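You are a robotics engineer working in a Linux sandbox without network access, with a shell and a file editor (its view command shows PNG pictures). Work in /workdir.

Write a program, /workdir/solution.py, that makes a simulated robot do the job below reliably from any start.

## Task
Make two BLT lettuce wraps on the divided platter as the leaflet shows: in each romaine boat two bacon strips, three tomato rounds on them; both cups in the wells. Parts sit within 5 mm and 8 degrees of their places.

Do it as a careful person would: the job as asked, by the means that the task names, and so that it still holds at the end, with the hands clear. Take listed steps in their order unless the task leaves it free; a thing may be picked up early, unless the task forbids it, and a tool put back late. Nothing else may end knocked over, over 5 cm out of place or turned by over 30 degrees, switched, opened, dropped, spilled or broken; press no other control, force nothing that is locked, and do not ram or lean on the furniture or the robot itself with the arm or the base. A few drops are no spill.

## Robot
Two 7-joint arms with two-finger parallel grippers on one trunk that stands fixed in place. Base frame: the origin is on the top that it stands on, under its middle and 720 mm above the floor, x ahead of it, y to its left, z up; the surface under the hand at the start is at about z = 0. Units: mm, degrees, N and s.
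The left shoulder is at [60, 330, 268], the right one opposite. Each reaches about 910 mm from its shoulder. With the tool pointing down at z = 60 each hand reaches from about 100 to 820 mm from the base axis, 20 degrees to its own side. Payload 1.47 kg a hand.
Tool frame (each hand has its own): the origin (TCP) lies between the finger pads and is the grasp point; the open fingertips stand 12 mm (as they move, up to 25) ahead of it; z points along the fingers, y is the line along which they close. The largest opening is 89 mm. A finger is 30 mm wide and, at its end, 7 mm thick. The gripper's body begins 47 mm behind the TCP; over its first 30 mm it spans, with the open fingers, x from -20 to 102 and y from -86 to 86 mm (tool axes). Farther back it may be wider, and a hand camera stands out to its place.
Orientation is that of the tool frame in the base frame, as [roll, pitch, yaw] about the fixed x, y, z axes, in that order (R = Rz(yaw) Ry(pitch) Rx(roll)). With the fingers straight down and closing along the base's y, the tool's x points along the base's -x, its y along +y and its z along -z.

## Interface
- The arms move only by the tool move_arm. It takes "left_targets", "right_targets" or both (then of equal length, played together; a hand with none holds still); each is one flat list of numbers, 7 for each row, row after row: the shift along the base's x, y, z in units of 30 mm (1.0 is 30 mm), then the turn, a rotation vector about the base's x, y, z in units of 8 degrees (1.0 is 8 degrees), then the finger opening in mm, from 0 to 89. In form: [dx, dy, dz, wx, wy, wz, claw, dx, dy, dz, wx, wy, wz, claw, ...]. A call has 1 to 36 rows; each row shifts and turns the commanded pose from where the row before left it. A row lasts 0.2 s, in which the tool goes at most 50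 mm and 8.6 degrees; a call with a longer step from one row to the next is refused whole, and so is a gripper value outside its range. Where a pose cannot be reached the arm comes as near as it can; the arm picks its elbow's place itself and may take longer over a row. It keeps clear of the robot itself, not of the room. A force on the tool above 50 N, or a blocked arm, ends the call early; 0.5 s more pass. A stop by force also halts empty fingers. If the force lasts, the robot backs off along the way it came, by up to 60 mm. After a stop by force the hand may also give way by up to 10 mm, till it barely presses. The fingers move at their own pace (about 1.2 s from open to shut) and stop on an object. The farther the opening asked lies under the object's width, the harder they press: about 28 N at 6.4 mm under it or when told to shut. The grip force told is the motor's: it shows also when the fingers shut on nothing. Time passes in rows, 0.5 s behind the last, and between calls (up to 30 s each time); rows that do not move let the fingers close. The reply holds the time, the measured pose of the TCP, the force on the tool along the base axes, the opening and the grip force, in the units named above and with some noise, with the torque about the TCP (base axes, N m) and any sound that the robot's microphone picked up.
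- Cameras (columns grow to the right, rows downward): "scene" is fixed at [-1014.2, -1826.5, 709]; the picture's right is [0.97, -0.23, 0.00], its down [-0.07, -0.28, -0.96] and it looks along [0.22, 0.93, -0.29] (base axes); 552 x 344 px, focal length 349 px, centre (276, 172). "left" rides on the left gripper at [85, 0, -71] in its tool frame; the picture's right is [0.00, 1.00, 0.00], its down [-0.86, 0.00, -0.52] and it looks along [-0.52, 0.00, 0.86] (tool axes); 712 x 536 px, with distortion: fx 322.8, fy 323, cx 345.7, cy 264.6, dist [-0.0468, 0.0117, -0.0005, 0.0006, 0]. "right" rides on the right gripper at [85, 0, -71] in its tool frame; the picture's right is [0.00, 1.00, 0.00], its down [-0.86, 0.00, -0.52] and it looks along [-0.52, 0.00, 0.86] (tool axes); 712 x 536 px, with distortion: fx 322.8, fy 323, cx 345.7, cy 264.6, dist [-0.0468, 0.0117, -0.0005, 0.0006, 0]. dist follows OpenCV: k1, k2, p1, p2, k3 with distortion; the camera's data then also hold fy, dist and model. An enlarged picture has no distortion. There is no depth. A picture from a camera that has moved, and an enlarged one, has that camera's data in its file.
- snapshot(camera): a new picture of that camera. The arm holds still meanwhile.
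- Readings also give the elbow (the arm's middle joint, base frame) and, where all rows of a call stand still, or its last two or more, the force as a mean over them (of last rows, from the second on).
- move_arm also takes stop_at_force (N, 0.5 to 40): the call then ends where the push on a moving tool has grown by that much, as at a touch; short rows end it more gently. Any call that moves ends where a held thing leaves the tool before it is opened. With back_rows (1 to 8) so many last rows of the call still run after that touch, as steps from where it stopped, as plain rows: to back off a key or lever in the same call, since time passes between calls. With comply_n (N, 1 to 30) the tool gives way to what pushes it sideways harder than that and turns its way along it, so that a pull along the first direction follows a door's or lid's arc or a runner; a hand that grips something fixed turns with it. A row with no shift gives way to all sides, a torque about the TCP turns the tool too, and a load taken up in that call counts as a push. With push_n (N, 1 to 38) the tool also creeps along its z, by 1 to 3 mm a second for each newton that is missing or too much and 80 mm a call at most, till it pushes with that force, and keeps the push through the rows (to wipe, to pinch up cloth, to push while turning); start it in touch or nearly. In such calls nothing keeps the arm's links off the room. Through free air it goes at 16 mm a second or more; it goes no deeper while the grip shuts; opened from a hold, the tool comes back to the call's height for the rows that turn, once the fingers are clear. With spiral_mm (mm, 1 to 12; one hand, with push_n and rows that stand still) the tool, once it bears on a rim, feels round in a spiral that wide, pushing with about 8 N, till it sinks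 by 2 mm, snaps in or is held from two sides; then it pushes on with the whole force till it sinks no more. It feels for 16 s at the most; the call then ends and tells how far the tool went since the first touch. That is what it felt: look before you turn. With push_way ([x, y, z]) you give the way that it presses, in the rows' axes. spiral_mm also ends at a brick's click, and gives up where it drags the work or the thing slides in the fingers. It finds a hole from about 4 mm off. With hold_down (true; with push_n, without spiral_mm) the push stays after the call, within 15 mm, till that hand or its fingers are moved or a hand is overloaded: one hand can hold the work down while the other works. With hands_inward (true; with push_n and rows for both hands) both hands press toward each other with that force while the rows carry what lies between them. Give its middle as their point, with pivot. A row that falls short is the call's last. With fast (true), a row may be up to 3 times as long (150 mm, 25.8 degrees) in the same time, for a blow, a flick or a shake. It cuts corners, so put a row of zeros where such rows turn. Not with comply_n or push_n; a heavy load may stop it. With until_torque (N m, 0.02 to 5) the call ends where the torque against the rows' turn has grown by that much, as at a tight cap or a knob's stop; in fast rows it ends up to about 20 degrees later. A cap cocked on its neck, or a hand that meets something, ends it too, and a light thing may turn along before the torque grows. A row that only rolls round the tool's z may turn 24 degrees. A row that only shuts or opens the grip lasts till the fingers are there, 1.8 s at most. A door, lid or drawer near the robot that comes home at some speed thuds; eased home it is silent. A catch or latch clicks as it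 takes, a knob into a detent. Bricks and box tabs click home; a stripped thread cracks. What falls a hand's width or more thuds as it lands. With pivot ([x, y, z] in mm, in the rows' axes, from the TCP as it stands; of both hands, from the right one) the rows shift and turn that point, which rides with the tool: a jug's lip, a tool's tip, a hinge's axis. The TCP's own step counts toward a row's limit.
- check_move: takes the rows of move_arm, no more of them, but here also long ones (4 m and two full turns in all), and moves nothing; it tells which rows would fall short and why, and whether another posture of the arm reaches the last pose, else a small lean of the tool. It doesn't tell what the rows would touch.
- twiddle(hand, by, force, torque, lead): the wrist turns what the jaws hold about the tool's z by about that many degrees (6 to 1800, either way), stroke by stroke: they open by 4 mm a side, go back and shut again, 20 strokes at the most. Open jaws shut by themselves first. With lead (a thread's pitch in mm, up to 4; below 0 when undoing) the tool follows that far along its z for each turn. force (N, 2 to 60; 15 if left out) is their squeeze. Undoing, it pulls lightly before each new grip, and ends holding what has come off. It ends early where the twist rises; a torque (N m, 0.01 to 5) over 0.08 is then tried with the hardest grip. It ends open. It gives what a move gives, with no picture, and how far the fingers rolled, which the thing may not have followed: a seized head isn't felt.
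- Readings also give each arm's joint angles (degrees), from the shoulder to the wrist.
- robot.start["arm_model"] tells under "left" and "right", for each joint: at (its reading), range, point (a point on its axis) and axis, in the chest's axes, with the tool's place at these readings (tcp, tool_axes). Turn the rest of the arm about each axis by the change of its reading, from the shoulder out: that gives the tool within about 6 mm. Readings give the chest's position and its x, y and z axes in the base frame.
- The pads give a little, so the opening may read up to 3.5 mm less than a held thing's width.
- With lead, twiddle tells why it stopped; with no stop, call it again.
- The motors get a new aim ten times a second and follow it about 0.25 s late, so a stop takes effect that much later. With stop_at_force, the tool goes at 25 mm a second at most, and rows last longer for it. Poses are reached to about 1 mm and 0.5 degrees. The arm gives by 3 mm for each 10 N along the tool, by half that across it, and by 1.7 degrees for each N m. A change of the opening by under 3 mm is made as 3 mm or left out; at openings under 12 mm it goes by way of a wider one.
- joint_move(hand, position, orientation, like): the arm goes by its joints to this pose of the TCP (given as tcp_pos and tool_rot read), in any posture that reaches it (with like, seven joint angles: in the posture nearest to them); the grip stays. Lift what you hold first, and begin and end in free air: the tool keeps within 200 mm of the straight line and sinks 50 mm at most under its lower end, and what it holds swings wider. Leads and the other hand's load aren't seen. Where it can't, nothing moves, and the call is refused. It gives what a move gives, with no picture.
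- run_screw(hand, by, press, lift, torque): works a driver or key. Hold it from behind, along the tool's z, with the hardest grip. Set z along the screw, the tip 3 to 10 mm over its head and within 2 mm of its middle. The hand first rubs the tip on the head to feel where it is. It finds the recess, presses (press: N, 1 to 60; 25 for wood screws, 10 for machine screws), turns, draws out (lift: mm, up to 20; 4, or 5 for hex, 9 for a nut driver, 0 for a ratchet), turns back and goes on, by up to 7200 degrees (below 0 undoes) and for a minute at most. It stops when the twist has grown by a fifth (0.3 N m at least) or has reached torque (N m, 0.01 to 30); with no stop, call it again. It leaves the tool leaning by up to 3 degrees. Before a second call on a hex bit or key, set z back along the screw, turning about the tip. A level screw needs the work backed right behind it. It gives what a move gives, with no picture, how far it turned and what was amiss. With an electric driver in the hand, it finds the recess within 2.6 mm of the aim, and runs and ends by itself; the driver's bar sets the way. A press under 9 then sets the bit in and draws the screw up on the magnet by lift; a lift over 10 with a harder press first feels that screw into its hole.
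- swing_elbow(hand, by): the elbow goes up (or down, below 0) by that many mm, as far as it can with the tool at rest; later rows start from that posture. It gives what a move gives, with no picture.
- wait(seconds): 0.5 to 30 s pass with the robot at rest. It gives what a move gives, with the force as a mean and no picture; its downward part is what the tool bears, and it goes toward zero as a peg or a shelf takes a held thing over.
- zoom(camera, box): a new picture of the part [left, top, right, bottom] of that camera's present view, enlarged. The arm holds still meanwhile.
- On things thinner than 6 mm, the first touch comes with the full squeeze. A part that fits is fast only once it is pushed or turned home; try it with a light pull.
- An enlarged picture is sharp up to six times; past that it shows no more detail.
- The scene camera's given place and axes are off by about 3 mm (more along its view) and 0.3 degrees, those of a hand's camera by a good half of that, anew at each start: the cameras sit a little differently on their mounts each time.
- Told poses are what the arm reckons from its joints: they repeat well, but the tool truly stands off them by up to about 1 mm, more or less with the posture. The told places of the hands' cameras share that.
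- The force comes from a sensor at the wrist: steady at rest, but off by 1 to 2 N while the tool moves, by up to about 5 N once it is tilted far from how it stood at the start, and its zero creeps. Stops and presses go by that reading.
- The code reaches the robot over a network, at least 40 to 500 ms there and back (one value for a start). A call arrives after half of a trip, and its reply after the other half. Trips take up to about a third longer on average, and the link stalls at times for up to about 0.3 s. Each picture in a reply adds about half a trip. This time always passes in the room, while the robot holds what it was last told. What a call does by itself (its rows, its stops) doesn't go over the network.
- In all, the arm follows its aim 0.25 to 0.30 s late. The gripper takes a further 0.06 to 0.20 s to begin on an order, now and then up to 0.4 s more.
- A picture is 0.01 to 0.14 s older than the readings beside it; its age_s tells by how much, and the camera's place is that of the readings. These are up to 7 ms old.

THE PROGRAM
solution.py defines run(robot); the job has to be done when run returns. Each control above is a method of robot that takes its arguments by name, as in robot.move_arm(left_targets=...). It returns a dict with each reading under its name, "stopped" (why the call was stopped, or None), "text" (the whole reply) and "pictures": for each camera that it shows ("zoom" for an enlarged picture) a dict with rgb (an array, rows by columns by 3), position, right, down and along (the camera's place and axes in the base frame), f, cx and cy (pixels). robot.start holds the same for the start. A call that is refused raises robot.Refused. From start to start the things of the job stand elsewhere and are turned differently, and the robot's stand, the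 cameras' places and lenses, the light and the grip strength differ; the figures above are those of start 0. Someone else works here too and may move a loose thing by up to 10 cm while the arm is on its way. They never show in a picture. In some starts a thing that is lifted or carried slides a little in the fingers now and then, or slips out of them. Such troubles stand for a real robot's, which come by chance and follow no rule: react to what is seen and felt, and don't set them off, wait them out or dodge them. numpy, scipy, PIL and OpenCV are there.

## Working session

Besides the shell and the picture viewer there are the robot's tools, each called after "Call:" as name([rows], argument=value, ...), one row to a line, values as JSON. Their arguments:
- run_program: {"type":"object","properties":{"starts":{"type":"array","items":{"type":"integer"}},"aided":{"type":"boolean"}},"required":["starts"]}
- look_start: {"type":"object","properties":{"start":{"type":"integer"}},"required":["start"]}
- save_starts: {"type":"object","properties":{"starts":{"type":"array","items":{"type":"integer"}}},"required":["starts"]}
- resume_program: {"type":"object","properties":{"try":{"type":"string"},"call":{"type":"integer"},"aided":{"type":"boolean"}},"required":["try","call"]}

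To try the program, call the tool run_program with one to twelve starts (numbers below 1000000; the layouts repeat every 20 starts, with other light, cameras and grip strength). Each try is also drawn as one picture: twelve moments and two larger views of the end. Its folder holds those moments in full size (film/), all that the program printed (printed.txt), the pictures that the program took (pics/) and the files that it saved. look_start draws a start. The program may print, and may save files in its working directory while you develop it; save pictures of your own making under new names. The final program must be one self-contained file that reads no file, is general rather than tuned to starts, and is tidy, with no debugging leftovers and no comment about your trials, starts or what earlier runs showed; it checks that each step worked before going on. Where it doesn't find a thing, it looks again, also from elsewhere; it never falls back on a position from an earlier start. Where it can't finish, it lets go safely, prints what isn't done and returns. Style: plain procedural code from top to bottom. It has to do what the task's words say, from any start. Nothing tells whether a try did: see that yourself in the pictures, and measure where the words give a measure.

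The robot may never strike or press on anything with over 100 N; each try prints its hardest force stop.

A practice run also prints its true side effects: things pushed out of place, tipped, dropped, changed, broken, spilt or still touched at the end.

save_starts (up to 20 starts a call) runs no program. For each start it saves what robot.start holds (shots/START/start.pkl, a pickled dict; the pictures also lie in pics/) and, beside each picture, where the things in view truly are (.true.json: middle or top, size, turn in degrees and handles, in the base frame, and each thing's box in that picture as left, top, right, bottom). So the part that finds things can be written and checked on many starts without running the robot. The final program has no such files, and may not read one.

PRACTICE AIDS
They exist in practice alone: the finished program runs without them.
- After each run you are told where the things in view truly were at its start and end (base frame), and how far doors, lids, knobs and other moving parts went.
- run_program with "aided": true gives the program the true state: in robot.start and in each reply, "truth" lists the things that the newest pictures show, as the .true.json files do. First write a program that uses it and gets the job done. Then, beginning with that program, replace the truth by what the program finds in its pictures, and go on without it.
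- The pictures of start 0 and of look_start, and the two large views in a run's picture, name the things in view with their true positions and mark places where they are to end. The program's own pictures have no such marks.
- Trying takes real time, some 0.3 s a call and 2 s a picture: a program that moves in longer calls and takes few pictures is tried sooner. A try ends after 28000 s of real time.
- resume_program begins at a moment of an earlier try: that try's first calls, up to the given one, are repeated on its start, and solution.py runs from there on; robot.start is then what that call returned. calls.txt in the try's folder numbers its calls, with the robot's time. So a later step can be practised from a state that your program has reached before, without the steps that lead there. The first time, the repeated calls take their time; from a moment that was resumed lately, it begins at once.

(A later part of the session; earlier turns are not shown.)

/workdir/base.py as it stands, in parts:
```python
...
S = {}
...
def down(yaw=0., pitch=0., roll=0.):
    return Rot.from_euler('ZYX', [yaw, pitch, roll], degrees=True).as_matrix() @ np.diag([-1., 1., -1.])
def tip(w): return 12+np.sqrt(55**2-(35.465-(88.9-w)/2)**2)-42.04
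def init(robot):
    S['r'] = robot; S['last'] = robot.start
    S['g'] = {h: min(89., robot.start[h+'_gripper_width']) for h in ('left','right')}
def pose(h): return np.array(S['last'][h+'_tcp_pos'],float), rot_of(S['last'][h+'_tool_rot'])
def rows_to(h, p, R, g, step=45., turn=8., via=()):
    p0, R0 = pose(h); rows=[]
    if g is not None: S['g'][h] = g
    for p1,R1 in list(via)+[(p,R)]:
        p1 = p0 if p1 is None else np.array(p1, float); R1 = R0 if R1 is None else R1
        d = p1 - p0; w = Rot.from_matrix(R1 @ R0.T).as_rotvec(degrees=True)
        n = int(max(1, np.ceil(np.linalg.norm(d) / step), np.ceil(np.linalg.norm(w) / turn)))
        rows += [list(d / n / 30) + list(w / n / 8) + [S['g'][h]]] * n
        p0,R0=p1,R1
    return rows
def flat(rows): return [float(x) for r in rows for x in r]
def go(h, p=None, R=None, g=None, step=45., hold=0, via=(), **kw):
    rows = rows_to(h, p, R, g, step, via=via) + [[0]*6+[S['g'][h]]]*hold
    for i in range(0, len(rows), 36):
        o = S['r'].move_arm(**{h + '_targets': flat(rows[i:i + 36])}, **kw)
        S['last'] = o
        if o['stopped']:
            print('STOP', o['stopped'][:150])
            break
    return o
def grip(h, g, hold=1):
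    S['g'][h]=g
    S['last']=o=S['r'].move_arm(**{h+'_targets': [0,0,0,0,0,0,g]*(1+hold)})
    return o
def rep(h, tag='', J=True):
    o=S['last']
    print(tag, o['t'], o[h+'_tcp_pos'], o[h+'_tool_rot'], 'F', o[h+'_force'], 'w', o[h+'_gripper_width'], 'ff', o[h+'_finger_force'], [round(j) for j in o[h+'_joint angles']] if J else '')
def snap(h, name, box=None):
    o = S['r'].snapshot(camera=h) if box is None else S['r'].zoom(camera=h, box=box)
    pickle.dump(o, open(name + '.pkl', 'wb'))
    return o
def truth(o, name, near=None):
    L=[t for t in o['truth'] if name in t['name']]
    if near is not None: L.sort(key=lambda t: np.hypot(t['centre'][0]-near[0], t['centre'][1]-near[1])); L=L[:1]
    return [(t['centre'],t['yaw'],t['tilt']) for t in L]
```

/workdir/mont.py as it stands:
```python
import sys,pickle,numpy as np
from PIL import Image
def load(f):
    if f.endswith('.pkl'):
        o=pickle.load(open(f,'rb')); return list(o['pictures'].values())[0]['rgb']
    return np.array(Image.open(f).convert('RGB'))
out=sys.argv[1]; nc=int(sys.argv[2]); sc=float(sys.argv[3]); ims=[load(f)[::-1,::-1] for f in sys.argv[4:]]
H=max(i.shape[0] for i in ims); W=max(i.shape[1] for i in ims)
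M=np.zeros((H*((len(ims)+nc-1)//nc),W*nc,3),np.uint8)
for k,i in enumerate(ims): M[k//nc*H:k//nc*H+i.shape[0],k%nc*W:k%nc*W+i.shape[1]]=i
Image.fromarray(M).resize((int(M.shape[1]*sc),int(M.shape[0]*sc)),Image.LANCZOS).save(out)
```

View /workdir/v/a.png

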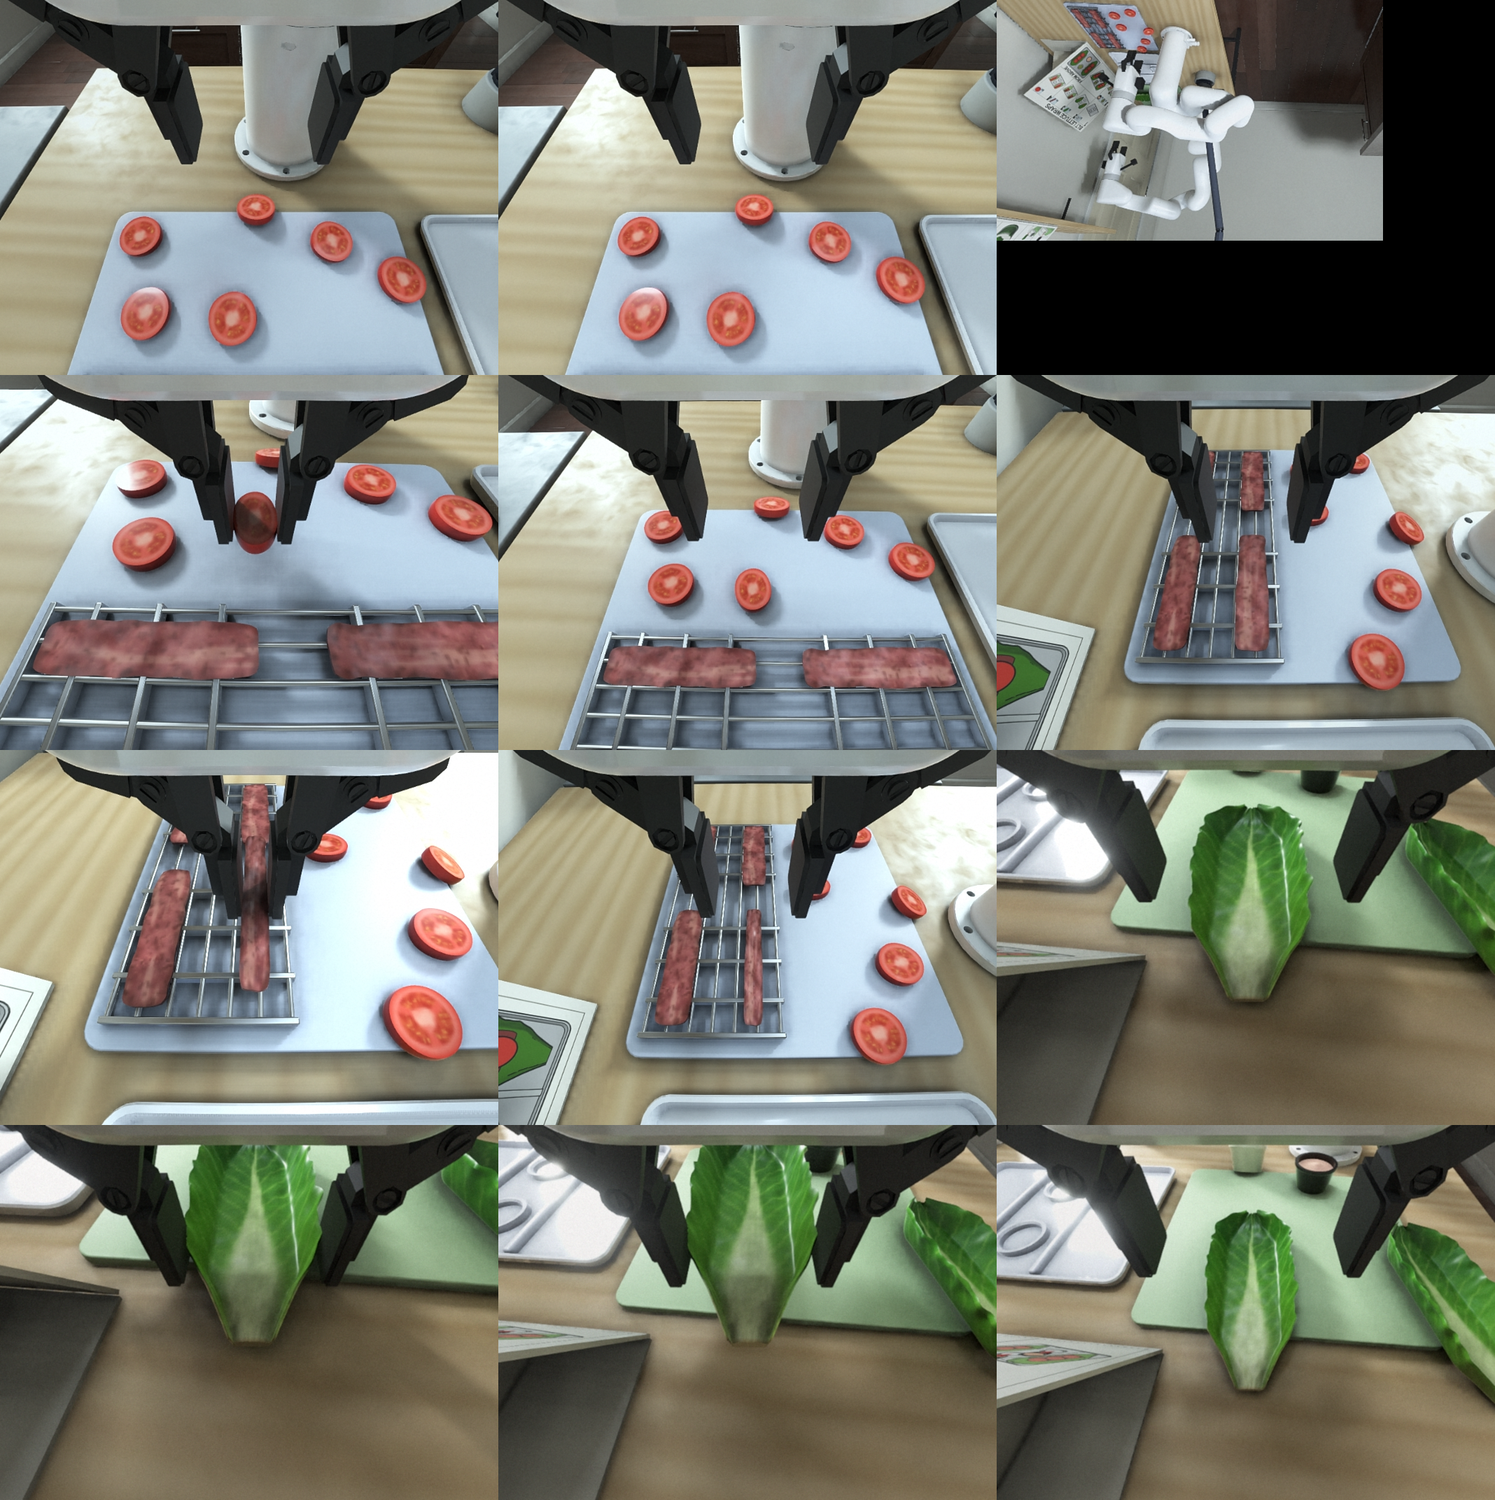

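```bash
cd /workdir
cat > ex4.py <<'E'
import re
def run(robot):
    init(robot)
    h='right'
    go(h,[330,-250,250],down(-90)); go(h,[320,-330,200],down(180)); rep(h)
    for az in (0,-45,45):
      for yaw in (180,):
        for lean in (0,10,20):
          out=[]
          for r in (105,115,125,135,150,165,180,200,220):
            a=np.radians(az); p=np.array([60+r*np.cos(a),-330+r*np.sin(a),33])
            R=down(yaw+az,-lean)
            t=robot.check_move(right_targets=flat(rows_to(h,p,R,60,via=[(p+[60*np.cos(a),60*np.sin(a),60],R)])))['text']
            c='ok' if 'fall short' not in t else 'no' if 'no clear' in t else 'alt'
            if az==0 and lean==0 and r in (135,165,220): print(t)
            out.append('%d:%s'%(r,c))
          print(az,yaw,lean,' '.join(out))
    for yaw in (90,270,135):
          out=[]
          for r in (105,115,125,135,150,165,180,200,220):
            p=np.array([60+r,-330,33]); R=down(yaw)
            t=robot.check_move(right_targets=flat(rows_to(h,p,R,60,via=[(p+[60,0,60],R)])))['text']
            out.append('%d:%s'%(r,'ok' if 'fall short' not in t else 'no' if 'no clear' in t else 'alt'))
          print(0,yaw,0,' '.join(out))
    for by in (-60,-60,-60,60,100,100):
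        S['last']=robot.swing_elbow(hand=h,by=by); rep(h,'swing %d %s'%(by,S['last']['right_elbow']))
E
cat base.py ex4.py > solution.py
```

```text
(no output)
```

Call:
run_program(starts=[14])

```text
start 14: the program ran to its end; ended at 63 s after 116 calls; force stops 0; side effects: none; picture: runs/007_start14/film.png
truly, at the start (base frame, mm): romaine boat middle [382.0, 409.0, 21.0], turned -90.0 degrees; crisp bacon strip middle [378.0, -270.0, 18.0], turned 1.0 degrees; crisp bacon strip middle [440.0, -268.0, 18.0], turned 1.0 degrees; roma tomato round middle [237.0, -295.0, 12.0], turned 76.0 degrees; roma tomato round middle [319.0, -305.0, 12.0], turned -89.0 degrees; roma tomato round middle [322.0, -229.0, 12.0], turned 59.0 degrees; romaine boat middle [382.0, 287.0, 21.0], turned -90.0 degrees; crisp bacon strip middle [382.0, -410.0, 18.0], turned 1.0 degrees; crisp bacon strip middle [444.0, -408.0, 18.0], turned 1.0 degrees; roma tomato round middle [313.0, -391.0, 12.0], turned -137.0 degrees; roma tomato round middle [215.0, -414.0, 10.0], turned -149.0 degrees; roma tomato round middle [209.0, -219.0, 10.0], turned -92.0 degrees; lettuce wrap leaflet middle [608.0, 40.0, 133.0], turned -89.0 degrees; green prep board middle [350.0, 315.0, 4.0], turned -90.0 degrees; divided platter middle [335.0, 0.0, 7.0], turned -90.0 degrees; bacon rack board middle [348.0, -340.0, 8.0], turned -89.0 degrees
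truly, at the end (base frame, mm): romaine boat middle [382.0, 409.0, 21.0], turned -90.0 degrees; crisp bacon strip middle [378.0, -270.0, 18.0], turned 1.0 degrees; crisp bacon strip middle [440.0, -268.0, 18.0], turned 1.0 degrees; roma tomato round middle [237.0, -295.0, 12.0], turned 76.0 degrees; roma tomato round middle [319.0, -305.0, 12.0], turned -89.0 degrees; roma tomato round middle [322.0, -229.0, 12.0], turned 59.0 degrees; romaine boat middle [382.0, 287.0, 21.0], turned -90.0 degrees; crisp bacon strip middle [382.0, -410.0, 18.0], turned 1.0 degrees; crisp bacon strip middle [444.0, -408.0, 18.0], turned 1.0 degrees; roma tomato round middle [313.0, -391.0, 12.0], turned -137.0 degrees; roma tomato round middle [215.0, -414.0, 10.0], turned -149.0 degrees; roma tomato round middle [209.0, -219.0, 10.0], turned -92.0 degrees; bacon rack board middle [348.0, -340.0, 8.0], turned -89.0 degrees; green prep board middle [350.0, 315.0, 4.0], turned -90.0 degrees; lettuce wrap leaflet middle [608.0, 40.0, 133.0], turned -89.0 degrees; divided platter middle [335.0, 0.0, 7.0], turned -90.0 degrees
 6.5 [319.1, -329.7, 200.3] [-179.7, 0.3, 0.4] F [0.3, 0.1, 0.1] w 88.9 ff 0.1 [-5, -43, 4, 157, 3, 66, -3]
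right hand would fall short: row 5 (row 5: joint 2, 4 at its end (1 is at the shoulder); short by 42.0 mm and 0.0 degrees; another posture of the arm reaches the last pose)
right hand would fall short: row 5 (row 5: joint 4 at its end (1 is at the shoulder); short by 11.0 mm and 0.0 degrees; another posture of the arm reaches the last pose)
every row is in reach
0 180 0 105:no 115:no 125:no 135:alt 150:alt 165:alt 180:ok 200:ok 220:ok
0 180 10 105:no 115:alt 125:alt 135:ok 150:ok 165:ok 180:ok 200:ok 220:ok
0 180 20 105:ok 115:ok 125:ok 135:ok 150:ok 165:ok 180:ok 200:ok 220:ok
-45 180 0 105:no 115:no 125:no 135:alt 150:alt 165:alt 180:ok 200:ok 220:ok
-45 180 10 105:no 115:alt 125:alt 135:ok 150:ok 165:ok 180:ok 200:ok 220:ok
-45 180 20 105:ok 115:ok 125:ok 135:ok 150:ok 165:ok 180:ok 200:ok 220:ok
45 180 0 105:no 115:no 125:alt 135:alt 150:alt 165:alt 180:ok 200:ok 220:ok
45 180 10 105:no 115:alt 125:alt 135:ok 150:ok 165:ok 180:ok 200:ok 220:ok
45 180 20 105:ok 115:ok 125:ok 135:ok 150:ok 165:ok 180:ok 200:ok 220:ok
0 90 0 105:no 115:no 125:no 135:no 150:no 165:alt 180:ok 200:ok 220:ok
0 270 0 105:no 115:no 125:no 135:no 150:no 165:alt 180:ok 200:ok 220:ok
0 135 0 105:no 115:no 125:no 135:alt 150:alt 165:alt 180:ok 200:ok 220:ok
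swing -60 [-59.1, -133.8, 458.1] 55.2 [319.3, -329.1, 200.0] [-179.9, 0.2, 0.4] F [0.2, -0.2, 0.0] w 88.9 ff 0.0 [-50, -58, 42, 155, 35, 78, -34]
swing -60 [-21.9, -79.1, 406.0] 56.6 [319.6, -329.1, 200.3] [180.0, 0.1, 0.4] F [0.0, -0.4, 0.3] w 88.9 ff 0.1 [-63, -69, 48, 153, 44, 88, -44]
swing -60 [17.9, -48.0, 352.1] 58.0 [319.5, -329.1, 200.3] [-179.9, 0.1, 0.4] F [0.2, -0.3, 0.1] w 88.9 ff 0.0 [-73, -80, 51, 152, 51, 98, -52]
swing 60 [-19.0, -77.0, 403.0] 59.4 [319.5, -329.1, 200.3] [-179.8, 0.2, 0.4] F [0.3, -0.3, 0.2] w 88.9 ff 0.0 [-64, -70, 49, 153, 45, 89, -44]
swing 100 [-86.9, -218.1, 501.0] 61.2 [319.4, -329.2, 200.4] [-179.8, 0.2, 0.4] F [0.2, -0.2, 0.0] w 88.9 ff 0.1 [-30, -47, 26, 156, 20, 70, -19]
swing 100 [-98.1, -290.2, 517.0] 62.7 [319.4, -329.2, 200.5] [-179.8, 0.2, 0.4] F [0.2, -0.1, 0.0] w 88.9 ff 0.0 [-11, -43, 10, 157, 8, 66, -7]
```

```bash
cd /workdir
python3 - <<'E'
s=open('base.py').read()
a=s.index('def rows_to'); b=s.index('def flat')
s=s[:a]+'''BASE={'left':np.array([60.,330]),'right':np.array([60.,-330])}
def wrap(a): return (a+180)%360-180
def yaw_of(R): return np.degrees(np.arctan2(-R[0,1],R[1,1]))
def az_of(h,p): d=np.asarray(p)[:2]-BASE[h]; return np.degrees(np.arctan2(d[1],d[0]))
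def Rz(a): return Rot.from_euler('z',a,degrees=True).as_matrix()
def rows_to(h, p, R, g, step=45., turn=8., via=()):
    p0, R0 = pose(h); rows=[]
    j7=S['last'][h+'_joint angles'][6]*(1 if h=='left' else -1)
    if g is not None: S['g'][h] = g
    for p1,R1 in list(via)+[(p,R)]:
        p1 = p0 if p1 is None else np.array(p1, float); R1 = R0 if R1 is None else R1
        y0,y1=yaw_of(R0),yaw_of(R1); daz=wrap(az_of(h,p1)-az_of(h,p0)); dy=wrap(y1-y0)
        if abs(j7+dy-daz)>185: dy-=360*np.sign(j7+dy-daz)
        j7+=dy-daz
        T0=Rz(-y0)@R0; w=Rot.from_matrix(Rz(-y1)@R1@T0.T).as_rotvec(degrees=True)
        d = p1 - p0
        n = int(max(1, np.ceil(np.linalg.norm(d) / step), np.ceil(np.hypot(dy,np.linalg.norm(w)) / turn)))
        Rp=R0
        for i in range(1,n+1):
            Rn=Rz(y0+dy*i/n)@Rot.from_rotvec(w*i/n,degrees=True).as_matrix()@T0
            rows.append(list(d/n/30)+list(Rot.from_matrix(Rn@Rp.T).as_rotvec(degrees=True)/8)+[S['g'][h]]); Rp=Rn
        p0,R0=p1,R1
    return rows
'''+s[b:]
s=s.replace("print('STOP', o['stopped'][:150])","print('STOP', o['stopped'][:150] if 'as was asked' not in o['stopped'] else 'touch')")
open('base.py','w').write(s)
E
cat > ex5.py <<'E'
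def run(robot):
    init(robot)
    px,py=335,50
    go('right',[330,-400,250],down(-90))
    h='left'
    for k,(c,g,b) in enumerate([((382,337),79,-96),((382,459),77,96)]):
        q=[c[0]-55,c[1]]
        go(h,[*q,90],down(0),g=89); go(h,[*q,34],step=15); grip(h,g,2); rep(h,'boat %d'%g,0)
        go(h,[*q,80],step=15,hold=3); rep(h,'',0); print(truth(snap(h,'bh%d'%k),'boat',c))
        t=[px-55,py+b]
        go(h,[*t,80],step=30,hold=3); rep(h,'',0); print(truth(snap(h,'bt%d'%k),'boat',t))
        go(h,[*t,40],step=15); go(h,[*t,24],step=1.5,stop_at_force=1.5); rep(h,'down',0); print(truth(snap(h,'bd%d'%k),'boat',t))
        grip(h,89); go(h,[*t,120],step=15); print(truth(snap(h,'bp%d'%k),'boat',t))
    go(h,[330,400,250],down(90))
    h='right'
    for k,(c,g,b) in enumerate([((377,-195),25,96+15),((439,-195),24,96-15),((377,-335),23,-96+15),((439,-335),21.5,-96-15)]):
        go(h,[*c,100],down(90),g=37); go(h,[*c,46],step=15); go(h,[*c,38],step=1,stop_at_force=1.5); rep(h,'rack',0)
        go(h,pose(h)[0]+[0,0,1.0]); grip(h,g,2); rep(h,'bacon %d'%g,0)
        go(h,[*c,90],step=15); rep(h,'',0); print(truth(snap(h,'sh%d'%k),'strip',c))
        t=[px+3,py+b]
        go(h,[*t,90],down(0),step=30); rep(h,'',0); print(truth(snap(h,'st%d'%k),'strip',t))
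        go(h,[*t,50],step=15); go(h,[*t,28],step=1,stop_at_force=1); rep(h,'down',0); print(truth(o:=snap(h,'sd%d'%k),'strip',t),truth(o,'boat',t))
        go(h,pose(h)[0]+[0,0,1.5]); grip(h,30); go(h,[*t,110],step=15); print(truth(o:=snap(h,'sp%d'%k),'strip',t),truth(o,'boat',t))
    for k,(c,yaw,g,a,b) in enumerate([((319,-247),90,37,45.5,96),((317,-301),90,35,3,96),((317,-373),180,33,-39.5,96),((237,-372),180,31,45.5,-96),((226,-174),180,29,3,-96),((248,-307),180,27,-39.5,-96)]):
        go(h,[*c,100],down(yaw),g=52); go(h,[*c,33.5],step=15); grip(h,g,2); rep(h,'tomato %d'%g,0)
        go(h,[*c,90],step=15); print(truth(snap(h,'th%d'%k),'tomato',c))
        t=[px+a,py+b]
        go(h,[*t,90],down(180),step=30); rep(h,'',0); print(truth(snap(h,'tt%d'%k),'tomato',t))
        go(h,[*t,45],step=15); go(h,[*t,28],step=1,stop_at_force=1); rep(h,'down',0)
        grip(h,44); go(h,[*t,110],step=15); print(truth(o:=snap(h,'tp%d'%k),'tomato',t),truth(o,'boat',t))
    go(h,[330,-400,250],down(-90))
    h='left'
    go(h,[300,330,200],down(180)); o=snap(h,'cups')
    for k,(n,a) in enumerate([('pickle',52),('sauce',-52)]):
        c=truth(o,n)[0][0][:2]
        go(h,[*c,110],down(180),g=72); go(h,[*c,46],step=15)
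        for g in (60,57,54,51): 
            r=grip(h,g,2); rep(h,n+' %d'%g,0)
            if r[h+'_finger_force']>2: break
        go(h,[*c,95],step=10); print(truth(snap(h,'ch%d'%k),n,c))
        t=[px+a,py]
        go(h,[*t,95],down(180),step=25); rep(h,'',0); print(truth(snap(h,'ct%d'%k),n,t))
        go(h,[*t,55],step=15); go(h,[*t,35],step=1,stop_at_force=1.5); rep(h,'down',0)
        grip(h,62); go(h,[*t,130],step=15); print(truth(snap(h,'cp%d'%k),n,t))
    go(h,[px+20,py,200],down(0,25),g=89); snap(h,'end')
E
cat base.py ex5.py > solution.py
```

```text
(no output)
```

Call:
run_program(starts=[7], aided=true)

```text
start 7: the program ran to its end; ended at 329 s after 199 calls; force stops 0; side effects: blt tomato5 broken; picture: runs/008_start7/film.png
truly, at the start (base frame, mm): romaine boat middle [382.0, 459.0, 21.0], turned -90.0 degrees; crisp bacon strip middle [377.0, -195.0, 18.0], turned 0.0 degrees; crisp bacon strip middle [439.0, -195.0, 18.0], turned 0.0 degrees; roma tomato round middle [237.0, -372.0, 12.0], turned 99.0 degrees; roma tomato round middle [319.0, -247.0, 12.0], turned -90.0 degrees; roma tomato round middle [317.0, -301.0, 12.0], turned -90.0 degrees; romaine boat middle [382.0, 337.0, 21.0], turned -90.0 degrees; crisp bacon strip middle [377.0, -335.0, 18.0], turned 0.0 degrees; crisp bacon strip middle [439.0, -335.0, 18.0], turned 0.0 degrees; roma tomato round middle [317.0, -373.0, 12.0], turned -90.0 degrees; roma tomato round middle [226.0, -174.0, 12.0], turned 162.0 degrees; roma tomato round middle [248.0, -307.0, 12.0], turned -139.0 degrees; pickle cup middle [248.0, 273.0, 25.0], turned -90.0 degrees; lettuce wrap leaflet middle [599.0, -16.0, 133.0], turned -89.0 degrees; divided platter middle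 [335.0, 50.0, 7.0], turned -90.0 degrees; green prep board middle [350.0, 365.0, 4.0], turned -90.0 degrees
truly, at the end (base frame, mm): romaine boat middle [333.0, 153.0, 19.0], turned -87.0 degrees; crisp bacon strip middle [335.0, 165.0, 11.0], turned -87.0 degrees; crisp bacon strip middle [336.0, 138.0, 11.0], turned -87.0 degrees; roma tomato round middle [237.0, -372.0, 12.0], turned 99.0 degrees; roma tomato round middle [378.0, 144.0, 17.0], turned 3.0 degrees; roma tomato round middle [319.0, -300.0, 12.0], turned -90.0 degrees; romaine boat middle [325.0, 0.0, 25.0], turned -91.0 degrees; crisp bacon strip middle [324.0, -14.0, 14.0], turned -91.0 degrees; crisp bacon strip middle [421.0, -278.0, 15.0], turned 53.0 degrees; roma tomato round middle [317.0, -373.0, 12.0], turned -90.0 degrees; roma tomato round middle [333.0, -33.0, 26.0], turned 162.0 degrees; roma tomato round middle [292.0, -29.0, 26.0], turned -147.0 degrees; special sauce cup middle [333.0, 354.0, 25.0], turned -89.0 degrees; pickle cup middle [248.0, 273.0, 25.0], turned -90.0 degrees; divided platter middle [334.0, 63.0, 7.0], turned -91.0 degrees; lettuce wrap leaflet middle [599.0, -16.0, 133.0], turned -89.0 degrees
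.0, 144.0, 17.0], 3.0, 0)] [([333.0, 153.0, 19.0], -87.0, 0)]
tomato 31 226.1 [237.4, -372.4, 95.3] [-179.8, 0.1, 0.0] F [0.1, 0.0, 0.3] w 31.2 ff 0.0 
[([237.0, -372.0, 12.0], 99.0, 0)]
 230.8 [379.1, -45.6, 89.7] [-180.0, -0.1, -0.1] F [0.1, 0.1, 0.2] w 31.2 ff 0.0 
[([378.0, 144.0, 17.0], 3.0, 0)]
STOP touch
down 233.4 [380.7, -46.6, 45.7] [-180.0, 0.0, -0.1] F [-0.3, -0.1, 0.7] w 31.2 ff 0.0 
[([378.0, 144.0, 17.0], 3.0, 0)] [([327.0, -14.0, 24.0], -88.0, 9)]
tomato 29 243.7 [226.3, -174.2, 34.0] [179.9, 0.0, -0.1] F [0.1, 0.1, 0.6] w 30.8 ff 5.9 
[([226.0, -174.0, 68.0], 162.0, 0)]
 247.2 [338.7, -45.9, 90.4] [180.0, 0.0, -0.1] F [0.2, 0.0, -0.1] w 30.8 ff 6.2 
[([338.0, -46.0, 68.0], 162.0, 0)]
STOP touch
down 249.8 [337.0, -45.9, 44.9] [-180.0, 0.0, 0.4] F [0.2, 0.0, 0.7] w 30.8 ff 6.2 
[([336.0, -45.0, 28.0], 166.0, 35)] [([325.0, -7.0, 25.0], -87.0, 11)]
tomato 27 260.3 [248.5, -307.1, 34.6] [180.0, 0.2, 0.0] F [-0.6, 0.1, 4.0] w 29.6 ff 8.5 
[([248.0, -307.0, 67.0], -139.0, 0)]
 264.3 [295.6, -46.5, 89.8] [-180.0, -0.2, -0.1] F [0.3, -0.5, -0.1] w 29.6 ff 8.0 
[([296.0, -46.0, 67.0], -139.0, 0)]
STOP touch
down 267.2 [295.4, -45.8, 43.1] [-180.0, -0.2, -0.1] F [0.5, 0.0, 0.0] w 29.6 ff 7.7 
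[([295.0, -42.0, 27.0], -149.0, 38)] [([325.0, -2.0, 25.0], -87.0, 13)]
pickle 60 281.1 [247.8, 273.3, 73.9] [179.9, -0.2, -0.3] F [0.5, 0.1, 0.2] w 60.0 ff 0.1 
pickle 57 282.4 [247.8, 273.3, 73.9] [179.9, -0.2, -0.3] F [0.5, 0.0, 0.2] w 56.8 ff 0.0 
pickle 54 283.6 [247.7, 273.3, 73.8] [179.9, -0.2, -0.3] F [0.3, -0.2, 0.1] w 53.6 ff 0.0 
pickle 51 284.8 [247.7, 273.3, 73.8] [179.9, -0.1, -0.3] F [0.3, 0.0, 0.1] w 50.7 ff 0.0 
[([248.0, 273.0, 25.0], -90.0, 0)]
 289.1 [386.6, 49.3, 94.6] [-179.8, 0.0, 0.2] F [0.2, -0.1, 0.1] w 50.7 ff 0.1 
[([248.0, 273.0, 25.0], -90.0, 0)]
STOP touch
down 294.2 [387.4, 49.7, 42.3] [-179.9, 0.0, 0.2] F [0.4, -0.2, 0.9] w 50.7 ff 0.1 
[([248.0, 273.0, 25.0], -90.0, 0)]
sauce 60 305.8 [248.5, 398.9, 46.1] [-179.9, 0.3, 0.0] F [0.4, 0.2, 0.2] w 60.0 ff 0.2 
sauce 57 307.0 [248.5, 398.9, 46.1] [-179.9, 0.3, 0.0] F [0.3, 0.2, 0.0] w 56.8 ff 0.2 
sauce 54 308.2 [248.5, 398.9, 46.1] [-179.9, 0.3, 0.0] F [0.2, 0.1, 0.1] w 54.0 ff 0.0 
sauce 51 309.4 [248.5, 398.9, 46.0] [-179.9, 0.3, 0.0] F [0.3, -0.1, 0.1] w 50.7 ff 0.1 
[([333.0, 354.0, 25.0], -89.0, 0)]
 314.6 [283.6, 49.5, 93.6] [-179.8, 0.3, 0.1] F [0.0, 0.2, 0.2] w 50.7 ff 0.0 
[]
STOP touch
down 320.3 [283.0, 50.4, 39.5] [179.8, -0.1, 0.0] F [0.4, 0.1, 1.6] w 50.7 ff 0.0 
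[]
```

```bash
cd /workdir; cat runs/008*/printed.txt | cut -c1-150 | head -64
```

```text
boat 79 9.1 [326.7, 337.2, 33.7] [180.0, 0.1, -180.0] F [0.1, -0.1, 0.2] w 85.7 ff 1.8 
 11.1 [326.9, 337.2, 79.7] [180.0, 0.0, -180.0] F [0.3, 0.1, -0.1] w 80.4 ff 2.2 
[([381.0, 337.0, 59.0], -90.0, 11)]
 15.0 [280.5, -46.4, 79.9] [180.0, 0.0, -180.0] F [0.1, 0.4, 0.0] w 80.4 ff 1.7 
[([334.0, -46.0, 58.0], -90.0, 13)]
STOP touch
down 18.5 [279.6, -46.0, 31.6] [180.0, 0.0, -180.0] F [0.1, 0.3, 0.1] w 80.4 ff 1.7 
[([336.0, -46.0, 19.0], -90.0, 0)]
[([336.0, -46.0, 19.0], -90.0, 0)]
boat 77 31.4 [326.5, 459.6, 34.9] [180.0, -0.1, -180.0] F [-0.4, -0.3, 3.8] w 79.2 ff 8.1 
 33.4 [326.7, 458.4, 79.5] [180.0, -0.2, 180.0] F [-0.1, 0.0, -0.3] w 78.8 ff 4.6 
[([382.0, 459.0, 65.0], -90.0, 0)]
 36.9 [280.4, 146.0, 79.7] [180.0, -0.2, 180.0] F [0.1, 0.0, 0.0] w 78.8 ff 4.4 
[([336.0, 146.0, 66.0], -90.0, 0)]
STOP touch
down 40.2 [280.2, 145.6, 32.8] [180.0, -0.2, 180.0] F [0.0, -0.1, 0.1] w 78.8 ff 4.5 
[([336.0, 146.0, 19.0], -90.0, 0)]
[([336.0, 146.0, 19.0], -90.0, 0)]
STOP touch
rack 55.7 [376.9, -195.1, 40.5] [-179.9, 0.0, -90.1] F [0.1, 0.1, 0.9] w 37.2 ff 0.1 
bacon 25 58.4 [376.9, -195.0, 41.3] [-179.9, 0.0, -90.1] F [0.1, 0.1, 0.8] w 26.4 ff 5.3 
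 59.8 [376.5, -194.9, 89.9] [-179.8, 0.0, -90.1] F [0.3, 0.2, 0.2] w 26.4 ff 5.8 
[([377.0, -195.0, 67.0], 0.0, 0)]
 67.3 [339.9, 161.5, 89.8] [-180.0, -0.1, 179.9] F [0.2, -0.4, 0.0] w 26.4 ff 6.0 
[([340.0, 162.0, 67.0], -90.0, 0)]
STOP touch
down 71.9 [337.7, 160.9, 39.1] [-180.0, -0.1, 179.8] F [0.3, -0.3, 0.9] w 26.4 ff 5.2 
[([338.0, 161.0, 16.0], -90.0, 0)] [([336.0, 148.0, 23.0], -90.0, 9)]
[([338.0, 162.0, 11.0], -90.0, 0)] [([336.0, 150.0, 19.0], -90.0, 0)]
STOP touch
rack 86.7 [438.5, -195.1, 40.1] [179.9, 0.1, -90.0] F [0.0, -0.1, 0.9] w 37.2 ff 0.1 
bacon 24 89.2 [438.4, -195.0, 41.3] [179.9, 0.1, -90.0] F [0.2, -0.3, 0.6] w 26.4 ff 7.3 
 90.6 [439.9, -194.8, 90.3] [179.9, 0.1, -90.0] F [0.6, 0.1, 0.4] w 26.4 ff 7.3 
[([440.0, -195.0, 67.0], 0.0, 0)]
 98.1 [337.6, 131.9, 89.6] [179.9, 0.3, 179.8] F [0.3, 0.1, 0.3] w 26.4 ff 8.1 
[([338.0, 132.0, 66.0], -90.0, 0)]
STOP touch
down 100.7 [338.0, 130.5, 49.0] [179.9, 0.3, 179.7] F [0.4, -0.2, 0.9] w 26.4 ff 7.6 
[([338.0, 131.0, 26.0], -90.0, 0)] [([336.0, 150.0, 19.0], -90.0, 0)]
[([338.0, 134.0, 11.0], -90.0, 0)] [([335.0, 149.0, 19.0], -90.0, 0)]
STOP touch
rack 115.8 [376.6, -334.8, 40.4] [-179.9, -0.5, -89.6] F [0.5, 0.1, 0.9] w 36.9 ff 0.0 
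bacon 23 118.7 [376.7, -334.6, 41.3] [-179.9, -0.5, -89.6] F [0.2, -0.3, 0.7] w 25.6 ff 8.7 
 120.1 [376.9, -335.1, 90.3] [-179.9, -0.5, -89.6] F [0.2, -0.3, 0.1] w 25.6 ff 8.8 
[([377.0, -335.0, 67.0], 0.0, 0)]
 127.7 [339.4, -32.1, 90.4] [-180.0, 0.2, -179.9] F [0.6, -0.1, 0.1] w 25.6 ff 8.5 
[([340.0, -32.0, 67.0], -90.0, 1)]
STOP stopped in row 3 (right hand): the held thing left the tool; the commanded pose is now the measured one
STOP touch
down 132.1 [338.2, -30.9, 39.4] [180.0, 0.1, 179.9] F [0.5, -0.2, 0.6] w 21.3 ff 0.0 
[([339.0, -32.0, 12.0], -91.0, 2)] [([336.0, -45.0, 20.0], -90.0, 2)]
[([339.0, -28.0, 11.0], -90.0, 0)] [([336.0, -42.0, 19.0], -90.0, 0)]
STOP touch
rack 147.5 [439.6, -335.2, 40.4] [-179.9, -0.1, -90.0] F [0.4, 0.0, 0.7] w 37.2 ff 0.1 
bacon 21 150.4 [439.6, -335.4, 41.5] [-179.8, -0.1, -90.1] F [0.4, 0.1, 0.3] w 24.3 ff 8.5 
 151.8 [439.3, -334.6, 90.2] [-179.8, -0.1, -90.1] F [0.3, 0.1, 0.1] w 24.3 ff 8.7 
[([439.0, -334.0, 67.0], 0.0, 0)]
STOP stopped in row 9 (right hand): the held thing left the tool; the commanded pose is now the measured one
 154.2 [413.7, -268.8, 89.1] [-180.0, -0.1, -24.5] F [0.6, -0.2, 0.2] w 19.9 ff 0.0 
[([339.0, -28.0, 11.0], -90.0, 0)]
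STOP touch
down 159.7 [338.3, -60.1, 46.4] [-180.0, -0.1, -24.5] F [0.4, 0.1, 0.7] w 19.9 ff 0.1 
[([330.0, -5.0, 17.0], -90.0, 9)] [([329.0, -17.0, 23.0], -92.0, 9)]
[([330.0, -5.0, 17.0], -90.0, 8)] [([329.0, -17.0, 23.0], -92.0, 8)]
```

```bash
cd /workdir/runs/008_start7; sed -n 65,86p printed.txt | cut -c1-150; python3 ../../mont.py ../../v/a.png 4 0.55 bh0.pkl bd0.pkl bp1.pkl sh0.pkl st0.pkl sd0.pkl sp0.pkl sd1.pkl sp1.pkl sd2.pkl sp2.pkl th0.pkl tt0.pkl tp0.pkl cups.pkl ch0.pkl ch1.pkl cp1.pkl end.pkl ../008_start7/film/09*.png
```

```text
tomato 37 169.6 [318.8, -246.3, 33.6] [179.8, -0.3, -90.1] F [0.5, 0.2, 1.4] w 36.9 ff 1.3 
[([319.0, -248.0, 69.0], -90.0, 0)]
 174.6 [380.8, 146.4, 89.6] [179.9, 0.1, 0.0] F [0.2, 0.1, 0.2] w 36.9 ff 1.6 
[([381.0, 146.0, 65.0], -1.0, 1)]
STOP touch
down 177.0 [380.2, 145.5, 45.7] [180.0, 0.1, -0.1] F [0.0, 0.3, 1.1] w 36.5 ff 0.8 
[([382.0, 143.0, 17.0], -4.0, 0)] [([337.0, 158.0, 19.0], -94.0, 0)]
tomato 35 186.8 [317.5, -301.6, 34.0] [179.7, 0.1, -89.9] F [0.1, 0.1, 0.4] w 36.9 ff 0.5 
[([319.0, -300.0, 12.0], -90.0, 0)]
 192.6 [337.8, 146.6, 89.7] [-179.9, 0.0, 0.0] F [0.2, -0.1, 0.2] w 35.1 ff 0.1 
[([382.0, 143.0, 17.0], -4.0, 0)]
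STOP touch
down 195.7 [338.1, 145.8, 42.1] [-180.0, -0.3, -0.1] F [0.1, 0.4, 1.1] w 34.8 ff 0.0 
[([380.0, 139.0, 17.0], -1.0, 0)] [([336.0, 152.0, 19.0], -91.0, 0)]
tomato 33 206.4 [316.9, -372.5, 33.9] [179.9, 0.1, -0.1] F [0.3, 0.1, 0.3] w 35.5 ff 0.8 
[([317.0, -373.0, 12.0], -90.0, 0)]
 212.8 [295.1, 145.4, 89.4] [179.8, 0.1, -0.1] F [0.2, 0.1, 0.1] w 33.2 ff 0.0 
[([380.0, 139.0, 17.0], -1.0, 0)]
STOP touch
down 217.1 [294.7, 146.6, 39.8] [179.9, 0.0, -0.1] F [0.0, 0.2, 0.1] w 33.2 ff 0.0 
[([378.0, 144.0, 17.0], 3.0, 0)] [([333.0, 153.0, 19.0], -87.0, 0)]
tomato 31 226.1 [237.4, -372.4, 95.3] [-179.8, 0.1, 0.0] F [0.1, 0.0, 0.3] w 31.2 ff 0.0 
```

View /workdir/v/a.png

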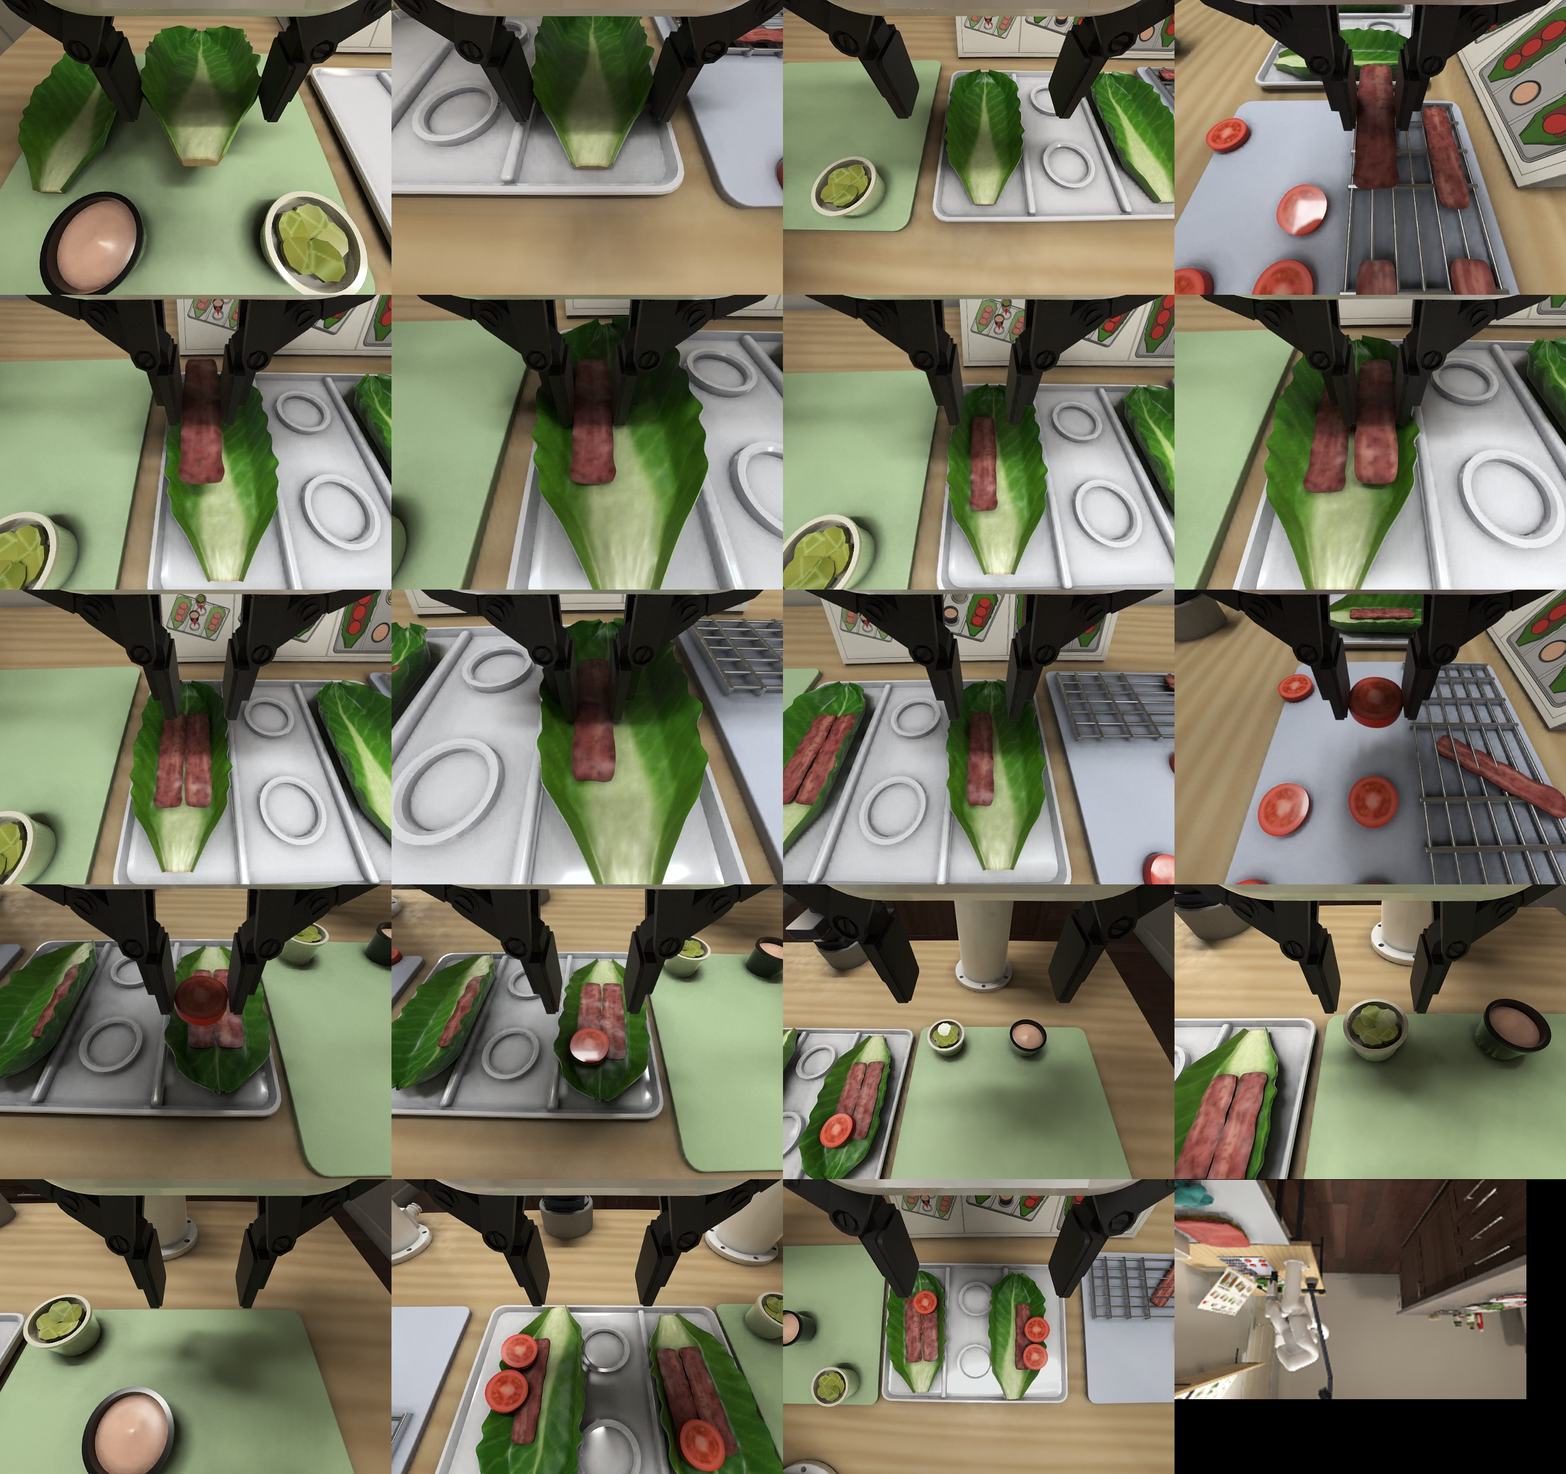

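```bash
cd /workdir
cat > ex6.py <<'E'
def series(h,g,n,tag):
    out=[]; t0=S['last']['t']
    for i in range(n):
        o=grip(h,g,0); out.append('%.1f:%.1f/%.1f'%(o['t']-t0,o[h+'_gripper_width'],o[h+'_finger_force']))
    print(tag,g,' '.join(out),'z',o[h+'_tcp_pos'][2],'Fz',o[h+'_force'][2])
def lift(h,c,name,z,zg):
    o=go(h,[*c,z],step=15); t=truth(snap(h,'l%d'%S['k']),name,c)[0]; S['k']+=1
    print('  lifted dz %.1f'%(t[0][2]-o[h+'_tcp_pos'][2]),'tilt',t[2],o[h+'_gripper_width'],o[h+'_finger_force'],o[h+'_force'][2])
    go(h,[*c,zg+.5],step=15)
def run(robot):
    init(robot); S['k']=0
    h='right'
    go(h,[330,-330,250],down(180,15)); o=snap(h,'ov')
    T=sorted(truth(o,'tomato'),key=lambda t:-t[0][0])[:3]; B=truth(o,'strip')
    for t,g,z in zip(T,(36,34,34),(33.5,33.5,32.3)):
        c=t[0][:2]
        go(h,[*c,80],down(180),g=50); go(h,[*c,z],step=15); series(h,g,4,'tom'); lift(h,c,'tomato',60,z); grip(h,48,0); go(h,[*c,80])
    for t,g in zip(B,(26.5,26,25.5)):
        c=t[0][:2]
        go(h,[*c,70],down(t[1]+90),g=35); go(h,[*c,41.2],step=15); series(h,g,4,'bac'); lift(h,c,'strip',60,41.2); grip(h,35,0); go(h,[*c,70])
    c=np.array(B[3][0][:2])
    for w,d in ((31,0),(40,0),(48,0),(35,35)):
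        go(h,[*(c+[0,d]),46],g=w,hold=2); go(h,[*(c+[0,d]),34],step=1,stop_at_force=1.5); print('rack',w,d,round(pose(h)[0][2]-tip(w),1))
    go(h,[*c,200]); go(h,[330,-400,250])
    h='left'
    go(h,[330,300,250],down(180,15)); o=snap(h,'ov2')
    for n,z in (('pickle',46),('sauce',52)):
        c=np.array(truth(o,n)[0][0][:2],float); r=np.linalg.norm(c-BASE[h]); 
        S['last']=robot.swing_elbow(hand=h,by=300); rep(h,'swing')
        R=down(180,-10)
        go(h,[*c,110],R,g=72); r=go(h,[*c,z],step=15); rep(h,n)
        series(h,55,3,n); series(h,52,3,n); lift(h,c,n,80,z); grip(h,68,0); go(h,[*c,120])
    b=min(truth(o,'boat'),key=lambda t:t[0][1]); a=np.radians(b[1]+90); c=np.array(b[0][:2])-55*np.array([np.cos(a),np.sin(a)])
    for g,z in ((79,30),(78,27)):
        go(h,[*c,90],down(b[1]+270),g=89); go(h,[*c,z],step=15); series(h,g,4,'boat'); lift(h,c,'boat',70,z); grip(h,89,0)
    go(h,[*c,120])
E
cat base.py ex6.py > solution.py
```

```text
(no output)
```

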